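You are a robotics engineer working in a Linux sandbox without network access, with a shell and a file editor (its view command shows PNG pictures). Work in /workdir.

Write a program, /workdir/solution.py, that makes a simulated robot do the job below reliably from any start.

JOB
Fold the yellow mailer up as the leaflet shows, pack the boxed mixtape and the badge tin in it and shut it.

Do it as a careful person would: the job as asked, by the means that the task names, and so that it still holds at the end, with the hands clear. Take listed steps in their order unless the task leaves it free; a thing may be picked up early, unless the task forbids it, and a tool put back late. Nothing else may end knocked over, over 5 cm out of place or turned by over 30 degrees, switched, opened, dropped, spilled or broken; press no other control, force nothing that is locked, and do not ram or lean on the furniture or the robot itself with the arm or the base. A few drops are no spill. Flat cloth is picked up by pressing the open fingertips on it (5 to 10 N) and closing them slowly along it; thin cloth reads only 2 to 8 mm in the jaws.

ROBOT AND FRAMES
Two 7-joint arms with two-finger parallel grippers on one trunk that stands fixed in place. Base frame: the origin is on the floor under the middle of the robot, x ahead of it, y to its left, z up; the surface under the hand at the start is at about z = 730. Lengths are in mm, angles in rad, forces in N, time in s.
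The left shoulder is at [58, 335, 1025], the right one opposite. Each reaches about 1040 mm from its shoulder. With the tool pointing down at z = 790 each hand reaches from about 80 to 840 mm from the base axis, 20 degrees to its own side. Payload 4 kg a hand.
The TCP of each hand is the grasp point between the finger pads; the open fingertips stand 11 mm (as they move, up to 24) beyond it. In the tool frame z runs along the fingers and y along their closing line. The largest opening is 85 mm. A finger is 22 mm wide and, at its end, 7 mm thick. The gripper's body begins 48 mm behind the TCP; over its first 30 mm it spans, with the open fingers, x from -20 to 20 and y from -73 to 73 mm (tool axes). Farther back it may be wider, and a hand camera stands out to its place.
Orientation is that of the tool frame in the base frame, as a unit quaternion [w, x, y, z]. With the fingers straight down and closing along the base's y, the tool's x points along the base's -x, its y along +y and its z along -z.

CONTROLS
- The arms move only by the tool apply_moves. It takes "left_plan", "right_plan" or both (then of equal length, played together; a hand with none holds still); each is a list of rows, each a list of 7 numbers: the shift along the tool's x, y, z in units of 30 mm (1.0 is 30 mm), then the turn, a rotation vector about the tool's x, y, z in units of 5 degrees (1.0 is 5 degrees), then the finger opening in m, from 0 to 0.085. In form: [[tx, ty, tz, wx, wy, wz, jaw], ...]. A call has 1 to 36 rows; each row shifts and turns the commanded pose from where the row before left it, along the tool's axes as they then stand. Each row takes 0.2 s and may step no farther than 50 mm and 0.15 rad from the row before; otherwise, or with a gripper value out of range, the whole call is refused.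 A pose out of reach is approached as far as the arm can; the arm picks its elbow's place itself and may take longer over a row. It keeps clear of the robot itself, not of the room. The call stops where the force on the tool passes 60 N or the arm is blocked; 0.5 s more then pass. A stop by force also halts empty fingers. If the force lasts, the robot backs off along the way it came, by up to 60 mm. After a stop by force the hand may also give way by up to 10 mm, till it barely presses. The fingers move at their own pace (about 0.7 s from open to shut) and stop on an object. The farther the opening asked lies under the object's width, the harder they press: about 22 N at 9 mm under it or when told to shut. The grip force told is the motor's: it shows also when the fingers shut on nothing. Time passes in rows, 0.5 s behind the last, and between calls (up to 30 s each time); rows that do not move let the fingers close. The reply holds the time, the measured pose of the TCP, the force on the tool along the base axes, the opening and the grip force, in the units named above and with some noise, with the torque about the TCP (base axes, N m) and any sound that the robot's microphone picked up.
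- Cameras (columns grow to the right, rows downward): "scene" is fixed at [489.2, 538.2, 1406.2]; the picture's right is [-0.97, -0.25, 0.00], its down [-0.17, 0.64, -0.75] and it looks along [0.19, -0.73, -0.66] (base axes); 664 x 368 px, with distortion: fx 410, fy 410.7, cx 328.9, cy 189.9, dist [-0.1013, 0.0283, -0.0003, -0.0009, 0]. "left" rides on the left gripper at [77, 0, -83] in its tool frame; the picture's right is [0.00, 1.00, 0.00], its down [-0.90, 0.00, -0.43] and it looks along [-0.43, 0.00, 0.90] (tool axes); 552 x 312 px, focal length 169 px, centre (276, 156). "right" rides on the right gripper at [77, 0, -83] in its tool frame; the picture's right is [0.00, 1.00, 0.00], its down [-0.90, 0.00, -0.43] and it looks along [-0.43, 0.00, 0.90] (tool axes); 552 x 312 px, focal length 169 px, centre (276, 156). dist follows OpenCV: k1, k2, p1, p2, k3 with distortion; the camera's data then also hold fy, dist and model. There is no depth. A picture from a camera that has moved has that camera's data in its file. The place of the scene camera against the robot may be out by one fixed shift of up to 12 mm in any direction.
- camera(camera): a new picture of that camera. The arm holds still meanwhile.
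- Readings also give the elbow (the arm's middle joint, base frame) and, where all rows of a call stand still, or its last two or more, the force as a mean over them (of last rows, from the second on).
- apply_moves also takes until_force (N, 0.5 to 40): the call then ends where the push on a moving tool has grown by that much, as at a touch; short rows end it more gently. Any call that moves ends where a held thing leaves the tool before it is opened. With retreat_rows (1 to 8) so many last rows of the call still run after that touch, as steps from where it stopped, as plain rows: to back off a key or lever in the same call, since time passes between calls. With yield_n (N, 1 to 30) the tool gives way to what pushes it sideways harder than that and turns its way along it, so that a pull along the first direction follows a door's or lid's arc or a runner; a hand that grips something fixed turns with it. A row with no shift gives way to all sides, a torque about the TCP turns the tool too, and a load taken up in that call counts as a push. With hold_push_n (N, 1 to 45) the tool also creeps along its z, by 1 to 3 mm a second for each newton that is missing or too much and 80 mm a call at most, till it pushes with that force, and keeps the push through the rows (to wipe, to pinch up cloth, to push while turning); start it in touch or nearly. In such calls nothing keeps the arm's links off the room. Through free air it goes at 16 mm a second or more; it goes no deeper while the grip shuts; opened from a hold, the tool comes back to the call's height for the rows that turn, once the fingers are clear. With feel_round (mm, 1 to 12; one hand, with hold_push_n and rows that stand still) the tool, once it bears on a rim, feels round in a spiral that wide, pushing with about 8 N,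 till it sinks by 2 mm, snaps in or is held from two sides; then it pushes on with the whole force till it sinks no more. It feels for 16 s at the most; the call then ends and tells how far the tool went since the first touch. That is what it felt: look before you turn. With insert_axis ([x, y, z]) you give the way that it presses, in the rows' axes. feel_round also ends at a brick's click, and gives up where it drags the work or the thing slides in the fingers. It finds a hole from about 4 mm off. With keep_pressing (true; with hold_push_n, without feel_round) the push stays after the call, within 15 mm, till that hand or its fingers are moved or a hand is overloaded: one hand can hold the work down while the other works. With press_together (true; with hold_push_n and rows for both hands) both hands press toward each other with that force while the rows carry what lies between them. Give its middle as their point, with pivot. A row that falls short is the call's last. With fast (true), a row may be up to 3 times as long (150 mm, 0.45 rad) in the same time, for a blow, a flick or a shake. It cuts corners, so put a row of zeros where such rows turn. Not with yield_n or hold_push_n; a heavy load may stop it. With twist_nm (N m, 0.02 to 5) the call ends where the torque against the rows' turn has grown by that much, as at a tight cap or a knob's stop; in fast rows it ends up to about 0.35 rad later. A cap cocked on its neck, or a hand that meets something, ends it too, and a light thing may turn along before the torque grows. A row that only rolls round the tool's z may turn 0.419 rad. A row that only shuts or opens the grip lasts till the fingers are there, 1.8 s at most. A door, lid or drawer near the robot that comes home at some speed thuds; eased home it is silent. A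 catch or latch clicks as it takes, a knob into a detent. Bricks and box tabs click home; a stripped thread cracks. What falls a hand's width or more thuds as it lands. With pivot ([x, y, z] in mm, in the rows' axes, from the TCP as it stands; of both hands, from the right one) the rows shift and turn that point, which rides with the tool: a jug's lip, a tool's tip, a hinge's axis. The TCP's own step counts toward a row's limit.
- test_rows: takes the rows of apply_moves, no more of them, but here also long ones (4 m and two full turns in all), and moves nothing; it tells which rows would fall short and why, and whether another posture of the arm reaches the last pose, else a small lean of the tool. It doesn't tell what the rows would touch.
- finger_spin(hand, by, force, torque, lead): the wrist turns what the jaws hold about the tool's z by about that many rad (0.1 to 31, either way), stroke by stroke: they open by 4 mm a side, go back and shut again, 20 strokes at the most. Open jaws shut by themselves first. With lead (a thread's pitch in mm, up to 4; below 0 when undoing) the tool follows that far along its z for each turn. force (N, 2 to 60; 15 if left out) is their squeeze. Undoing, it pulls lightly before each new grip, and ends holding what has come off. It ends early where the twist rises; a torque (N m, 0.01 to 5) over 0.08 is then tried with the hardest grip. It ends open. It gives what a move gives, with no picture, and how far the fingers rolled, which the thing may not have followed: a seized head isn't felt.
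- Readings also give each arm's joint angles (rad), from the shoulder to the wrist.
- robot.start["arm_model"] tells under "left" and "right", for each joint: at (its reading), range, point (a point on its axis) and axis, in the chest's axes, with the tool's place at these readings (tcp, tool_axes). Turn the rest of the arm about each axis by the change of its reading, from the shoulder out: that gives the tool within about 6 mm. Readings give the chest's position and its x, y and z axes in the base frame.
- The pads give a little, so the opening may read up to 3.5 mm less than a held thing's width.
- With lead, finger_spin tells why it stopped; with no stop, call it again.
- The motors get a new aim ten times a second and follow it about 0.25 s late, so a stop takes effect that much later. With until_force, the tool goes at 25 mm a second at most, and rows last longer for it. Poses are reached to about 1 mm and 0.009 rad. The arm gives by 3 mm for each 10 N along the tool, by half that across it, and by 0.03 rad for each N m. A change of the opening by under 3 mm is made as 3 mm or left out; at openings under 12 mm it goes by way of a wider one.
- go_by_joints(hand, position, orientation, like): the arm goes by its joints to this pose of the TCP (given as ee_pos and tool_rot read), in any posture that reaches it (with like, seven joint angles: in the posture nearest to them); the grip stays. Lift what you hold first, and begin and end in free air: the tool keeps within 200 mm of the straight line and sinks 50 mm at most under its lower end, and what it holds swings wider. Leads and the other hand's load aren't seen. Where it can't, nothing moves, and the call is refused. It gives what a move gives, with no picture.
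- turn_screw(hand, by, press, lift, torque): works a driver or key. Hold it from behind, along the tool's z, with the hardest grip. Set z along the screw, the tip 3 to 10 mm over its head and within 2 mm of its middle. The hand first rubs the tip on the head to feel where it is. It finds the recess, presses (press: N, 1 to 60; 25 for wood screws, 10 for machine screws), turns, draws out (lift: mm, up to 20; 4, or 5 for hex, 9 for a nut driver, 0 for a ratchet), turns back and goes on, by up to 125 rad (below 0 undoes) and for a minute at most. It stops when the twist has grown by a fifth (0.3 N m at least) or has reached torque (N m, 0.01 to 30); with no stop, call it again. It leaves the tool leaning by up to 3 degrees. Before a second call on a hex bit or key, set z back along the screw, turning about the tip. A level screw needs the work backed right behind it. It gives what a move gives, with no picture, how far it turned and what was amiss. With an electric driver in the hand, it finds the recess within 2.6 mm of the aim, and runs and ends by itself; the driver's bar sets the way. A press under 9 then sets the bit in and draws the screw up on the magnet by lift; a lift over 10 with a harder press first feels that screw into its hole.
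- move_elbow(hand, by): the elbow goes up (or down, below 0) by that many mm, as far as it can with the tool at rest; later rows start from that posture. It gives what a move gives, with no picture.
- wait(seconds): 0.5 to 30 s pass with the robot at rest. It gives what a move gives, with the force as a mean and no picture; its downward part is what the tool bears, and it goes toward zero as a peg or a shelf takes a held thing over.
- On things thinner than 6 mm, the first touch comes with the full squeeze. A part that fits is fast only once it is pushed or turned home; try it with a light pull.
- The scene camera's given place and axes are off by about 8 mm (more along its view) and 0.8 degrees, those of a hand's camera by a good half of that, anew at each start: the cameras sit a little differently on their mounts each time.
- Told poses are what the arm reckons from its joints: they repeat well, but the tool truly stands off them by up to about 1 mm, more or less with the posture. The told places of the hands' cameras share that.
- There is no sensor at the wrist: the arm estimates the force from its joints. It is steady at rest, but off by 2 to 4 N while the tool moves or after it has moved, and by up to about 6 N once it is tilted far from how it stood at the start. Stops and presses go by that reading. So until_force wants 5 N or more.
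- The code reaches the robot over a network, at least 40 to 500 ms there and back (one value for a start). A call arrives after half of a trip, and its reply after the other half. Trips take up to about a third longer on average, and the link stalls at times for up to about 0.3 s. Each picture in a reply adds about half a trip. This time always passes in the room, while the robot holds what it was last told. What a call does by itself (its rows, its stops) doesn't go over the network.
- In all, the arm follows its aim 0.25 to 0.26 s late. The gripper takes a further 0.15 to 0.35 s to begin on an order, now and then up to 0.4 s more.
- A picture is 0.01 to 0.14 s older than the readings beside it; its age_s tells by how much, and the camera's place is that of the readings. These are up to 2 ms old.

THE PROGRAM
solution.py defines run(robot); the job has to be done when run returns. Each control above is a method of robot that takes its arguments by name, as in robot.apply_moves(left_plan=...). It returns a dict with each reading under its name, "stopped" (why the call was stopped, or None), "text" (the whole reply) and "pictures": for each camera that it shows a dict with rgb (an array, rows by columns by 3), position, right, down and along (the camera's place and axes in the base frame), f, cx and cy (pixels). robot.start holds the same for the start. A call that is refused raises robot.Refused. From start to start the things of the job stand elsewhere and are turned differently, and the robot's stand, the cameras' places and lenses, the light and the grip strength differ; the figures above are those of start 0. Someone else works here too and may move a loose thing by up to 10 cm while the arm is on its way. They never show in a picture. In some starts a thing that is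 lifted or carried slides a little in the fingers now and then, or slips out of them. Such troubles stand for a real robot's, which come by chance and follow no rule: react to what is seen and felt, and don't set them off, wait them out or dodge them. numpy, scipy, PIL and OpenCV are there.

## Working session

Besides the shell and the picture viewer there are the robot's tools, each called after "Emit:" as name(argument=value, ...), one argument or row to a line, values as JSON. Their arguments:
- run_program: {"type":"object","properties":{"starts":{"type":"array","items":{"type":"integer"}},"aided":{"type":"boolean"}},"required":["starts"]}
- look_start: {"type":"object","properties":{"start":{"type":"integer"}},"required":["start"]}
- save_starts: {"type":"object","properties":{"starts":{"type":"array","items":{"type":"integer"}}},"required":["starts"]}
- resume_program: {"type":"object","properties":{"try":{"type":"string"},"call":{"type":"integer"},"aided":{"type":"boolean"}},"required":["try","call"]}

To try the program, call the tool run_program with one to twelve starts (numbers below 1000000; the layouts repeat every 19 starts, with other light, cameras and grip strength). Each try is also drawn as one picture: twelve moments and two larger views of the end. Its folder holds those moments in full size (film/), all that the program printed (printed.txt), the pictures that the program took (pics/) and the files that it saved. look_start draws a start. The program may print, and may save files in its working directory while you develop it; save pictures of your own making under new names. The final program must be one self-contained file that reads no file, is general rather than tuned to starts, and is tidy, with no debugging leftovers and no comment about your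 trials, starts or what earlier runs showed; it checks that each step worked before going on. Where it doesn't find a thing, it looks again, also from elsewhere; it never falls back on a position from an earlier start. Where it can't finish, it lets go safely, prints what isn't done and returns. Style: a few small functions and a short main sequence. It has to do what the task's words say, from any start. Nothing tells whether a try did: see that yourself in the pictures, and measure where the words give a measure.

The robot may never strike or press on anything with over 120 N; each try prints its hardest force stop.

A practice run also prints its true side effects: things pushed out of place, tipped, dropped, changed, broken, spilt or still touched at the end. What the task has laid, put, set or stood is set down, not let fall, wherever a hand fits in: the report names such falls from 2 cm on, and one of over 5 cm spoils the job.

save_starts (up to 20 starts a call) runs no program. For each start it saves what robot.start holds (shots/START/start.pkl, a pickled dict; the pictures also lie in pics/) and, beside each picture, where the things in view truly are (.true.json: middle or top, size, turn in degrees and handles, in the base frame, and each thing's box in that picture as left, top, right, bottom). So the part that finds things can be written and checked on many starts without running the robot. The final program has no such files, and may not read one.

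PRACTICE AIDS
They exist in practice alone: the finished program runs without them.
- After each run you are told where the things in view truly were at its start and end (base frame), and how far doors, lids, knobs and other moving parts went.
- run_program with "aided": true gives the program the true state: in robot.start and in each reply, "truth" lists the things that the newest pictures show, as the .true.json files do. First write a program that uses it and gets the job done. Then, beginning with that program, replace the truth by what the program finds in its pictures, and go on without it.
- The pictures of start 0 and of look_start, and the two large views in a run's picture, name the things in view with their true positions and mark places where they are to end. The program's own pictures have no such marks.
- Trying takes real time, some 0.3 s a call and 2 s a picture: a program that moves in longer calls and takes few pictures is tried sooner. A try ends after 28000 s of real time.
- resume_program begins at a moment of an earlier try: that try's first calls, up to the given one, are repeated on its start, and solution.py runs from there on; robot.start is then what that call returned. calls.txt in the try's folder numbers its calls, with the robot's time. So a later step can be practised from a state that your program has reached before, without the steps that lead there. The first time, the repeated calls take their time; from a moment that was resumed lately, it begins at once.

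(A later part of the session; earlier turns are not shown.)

View /workdir/mont.png

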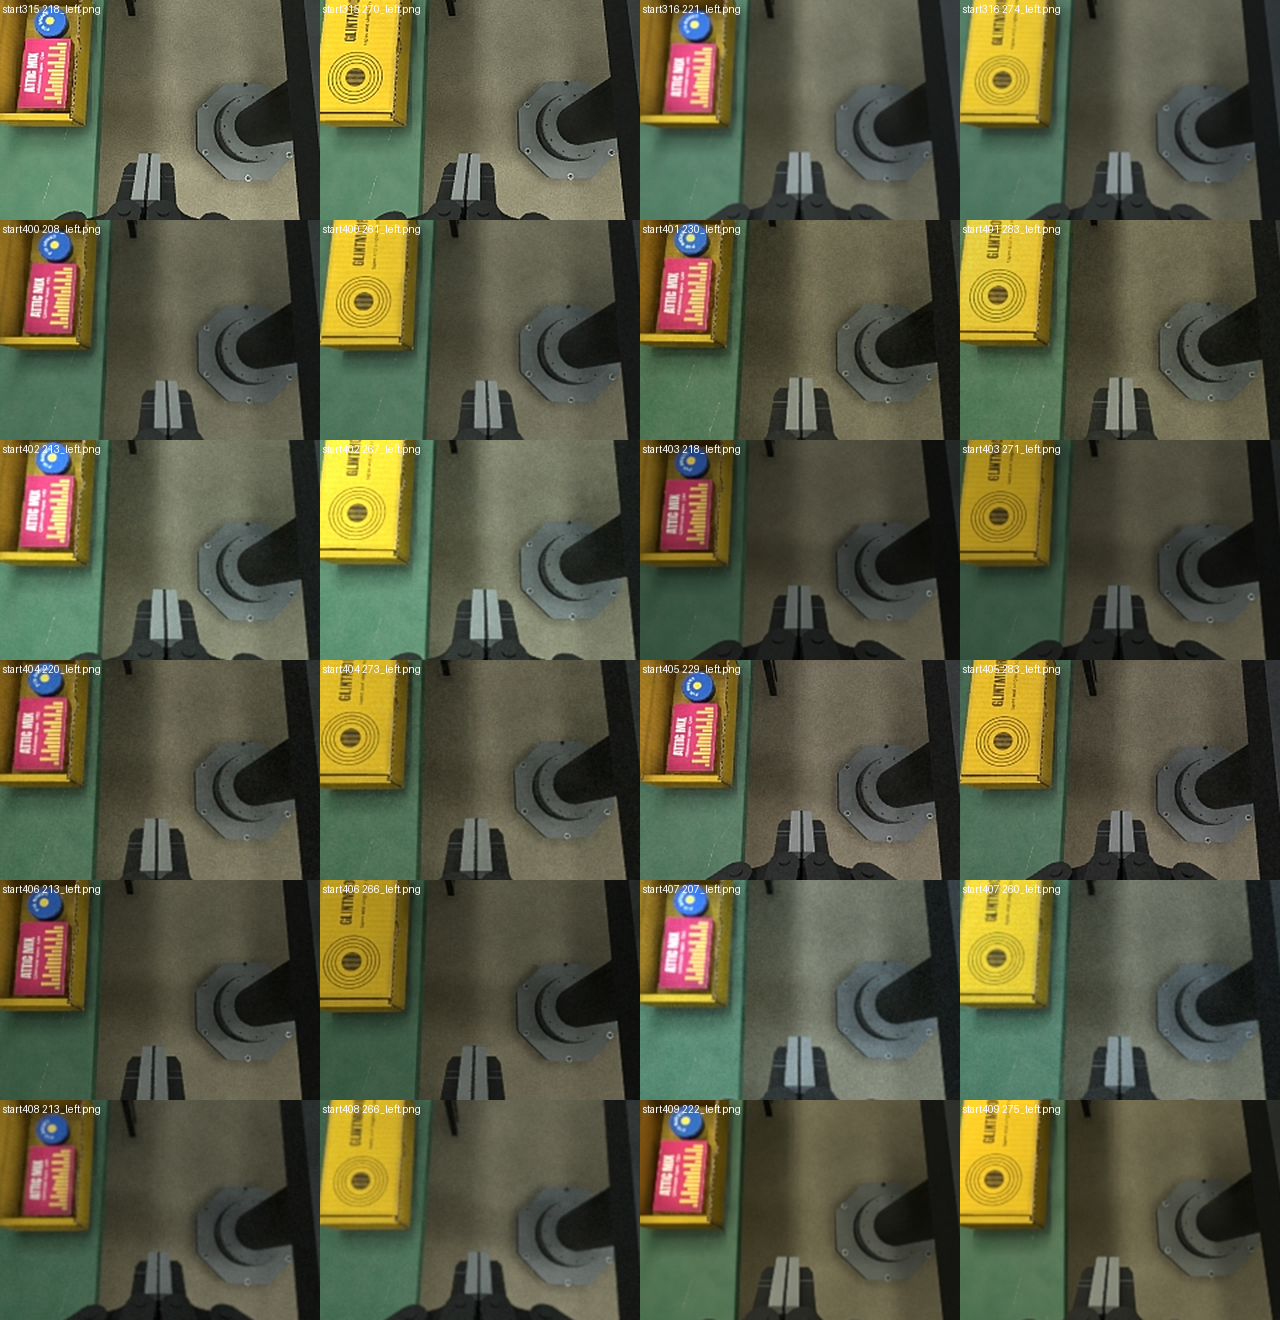

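```bash
cd /workdir; ./lg.sh 081_start315 126 150; ./lg.sh 081_start408 56 72; python - <<'E'
s=open('src/motion.py').read()
if not s.startswith('"""'):
    open('src/motion.py','w').write('''"""Fold the yellow mailer, pack the boxed mixtape and the badge tin in it, and shut it.

The hands' cameras find each thing by fitting its outline to the edges of its colour, and each step is checked by
sight or touch before the next. Lengths are in mm and angles in degrees.
"""
'''+s)
E
./mk.sh final; python -m pyflakes solution.py 2>&1 | head; awk 'length>120' solution.py; wc -l solution.py; python - <<'E'
import ast,re
s=open('/workdir/solution.py').read(); t=ast.parse(s)
names=[n.name for n in ast.walk(t) if isinstance(n,(ast.FunctionDef,ast.ClassDef))]+[x.id for n in t.body if isinstance(n,ast.Assign) for x in ast.walk(n) if isinstance(x,ast.Name) and isinstance(x.ctx,ast.Store)]
print([n for n in names if len(re.findall(r'\b'+n+r'\b',s))<2])
print(re.findall(r'.*(?:open\(|truth|pickle|print).*',s))
E
```

```text
126 252s find l z221 w85.1 F[ 1 -1 -1] r z62 w49.9 F[ 0 0 36] 
127 THING find mixtape (array([670.4, 378.6, -2.9]), False, '0.99') ('true', [671.0, 378.0, 738.0], -3.0, 180)
128 254s approach l z104 w85.1 F[ 1 -1 1] r z62 w49.9 F[ 1 0 35] 
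129 THING approach mixtape (array([669.7, 378.5, -2.9]), False, '1.00') ('true', [671.0, 378.0, 738.0], -3.0, 180)
130 255s approach l z38 w85.1 F[0 0 0] r z62 w49.9 F[ 0 0 36] 
131 THING approach mixtape (array([671.3, 378.1, -2.9]), False, '1.00') ('true', [671.0, 378.0, 738.0], -3.0, 180)
132 257s close_on l z13 w85.1 F[1 1 0] r z62 w49.7 F[ 0 0 36] 
133 259s grip l z8 w68.8 F[1 1 1] r z62 w49.7 F[ 1 0 36] 
134 260s close_on l z19 w58.0 F[ 1 2 -1] r z62 w49.7 F[ 0 0 36] stopped in row 1 (left hand): the held thing left the tool; the commanded pose is now the measured one 
135 262s grip l z28 w85.1 F[ 2 1 -2] r z62 w49.7 F[ 0 0 36] 
136 263s find l z199 w85.1 F[ 1 1 -1] r z62 w49.7 F[ 0 0 36] 
137 264s find l z219 w85.1 F[ 1 0 -1] r z62 w49.7 F[ 0 0 36] 
138 THING find mixtape (array([670.7, 379.2, -3.1]), False, '0.99') ('true', [671.0, 379.0, 738.0], -3.0, 180)
139 266s approach l z102 w85.1 F[ 2 -1 0] r z62 w49.7 F[ 1 0 36] 
140 THING approach mixtape (array([670.5, 378.6, -2.1]), False, '1.00') ('true', [671.0, 379.0, 738.0], -3.0, 180)
141 267s approach l z36 w85.1 F[ 1 -1 0] r z62 w49.7 F[ 0 0 36] 
142 THING approach mixtape (array([670.3, 379. , -2.9]), False, '1.00') ('true', [671.0, 379.0, 738.0], -3.0, 180)
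143 269s close_on l z12 w85.1 F[ 0 0 -1] r z62 w49.7 F[ 0 0 36] 
144 271s grip l z6 w68.8 F[ 1 1 -1] r z62 w49.7 F[ 0 0 36] 
145 272s close_on l z21 w68.8 F[ 0 1 -2] r z62 w49.7 F[ 0 0 36] 
146 277s put_in l z57 w68.8 F[ 0 1 -1] r z62 w49.7 F[ 0 0 36] 
147 279s lower l z21 w68.8 F[-5 0 3] r z62 w49.7 F[ 1 0 35] 
148 280s put_in l z21 w68.8 F[-4 0 3] r z62 w49.7 F[ 1 0 35] 
149 282s grip l z22 w74.1 F[ 0 0 -1] r z62 w49.7 F[ 0 0 36] 
150 284s release l z115 w74.8 F[2 1 1] r z62 w49.7 F[ 0 0 36] 
56 100s inspect l z7 w0.0 F[-2 0 32] r z206 w0.0 F[ 0 0 -1] 
57 BOX inspect [514. -6.3 -0.1] moved [ 4.4 -3.5 3.5] m0.980 err [-0.6 0.1 0.2] {'back': 83, 'front': 89, 'LFe': -33, 'RBe': -26}
58 107s fold_ears l z7 w0.0 F[-1 0 32] r z12 w0.0 F[ 0 0 -1] 
59 109s fold_ears l z7 w0.0 F[-2 0 32] r z20 w0.0 F[-2 -1 -2] 
60 114s fold_ears l z7 w0.0 F[-2 0 32] r z12 w0.0 F[-2 0 -1] 
61 115s fold_ears l z7 w0.0 F[-2 0 33] r z21 w0.0 F[-3 0 -1] 
62 119s inspect l z7 w0.0 F[-2 0 32] r z205 w0.0 F[ 0 -1 -2] 
63 BOX inspect [514.7 -6.3 -0.3] moved [ 0.7 0. -0.1] m0.932 err [ 0.1 -0. -0. ] {'back': 80, 'front': 84, 'RBe': 88, 'RFe': 92}
64 128s straighten_walls l z7 w0.0 F[-1 -1 32] r z80 w0.0 F[-1 0 -2] 
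65 132s straighten_walls l z7 w0.0 F[-1 -2 32] r z200 w0.0 F[ 0 0 -1] 
66 134s inspect l z7 w0.0 F[-1 -1 32] r z205 w0.0 F[-2 -1 -2] 
67 BOX inspect [514.1 -6.6 -0.7] moved [-0.6 -0.2 -0.4] m0.996 err [-0.2 -0.3 -0.2] {'back': 87, 'front': 89, 'Lwing': -3}
68 136s raise_side l z7 w0.0 F[-1 -1 32] r z-19 w0.0 F[-2 0 -1] 
69 139s raise_side l z7 w0.0 F[-1 -1 33] r z81 w0.0 F[-1 -1 -1] 
70 144s roll_wall l z7 w0.0 F[-1 -2 32] r z18 w9.4 F[-2 1 7] 
71 147s grip l z7 w0.0 F[-1 -1 32] r z18 w22.0 F[-1 2 -1] 
72 148s latch_wall l z7 w0.0 F[-1 -2 32] r z30 w22.0 F[-2 0 -2] 
python3.13: No module named pyflakes
1216 solution.py
['run']
["            print(f'The {HAND[side]} hand could not withdraw: {trouble}')", '        print(f\'Stopped: {trouble}. Not done: {", ".join(left_to_do)}.\')']
```

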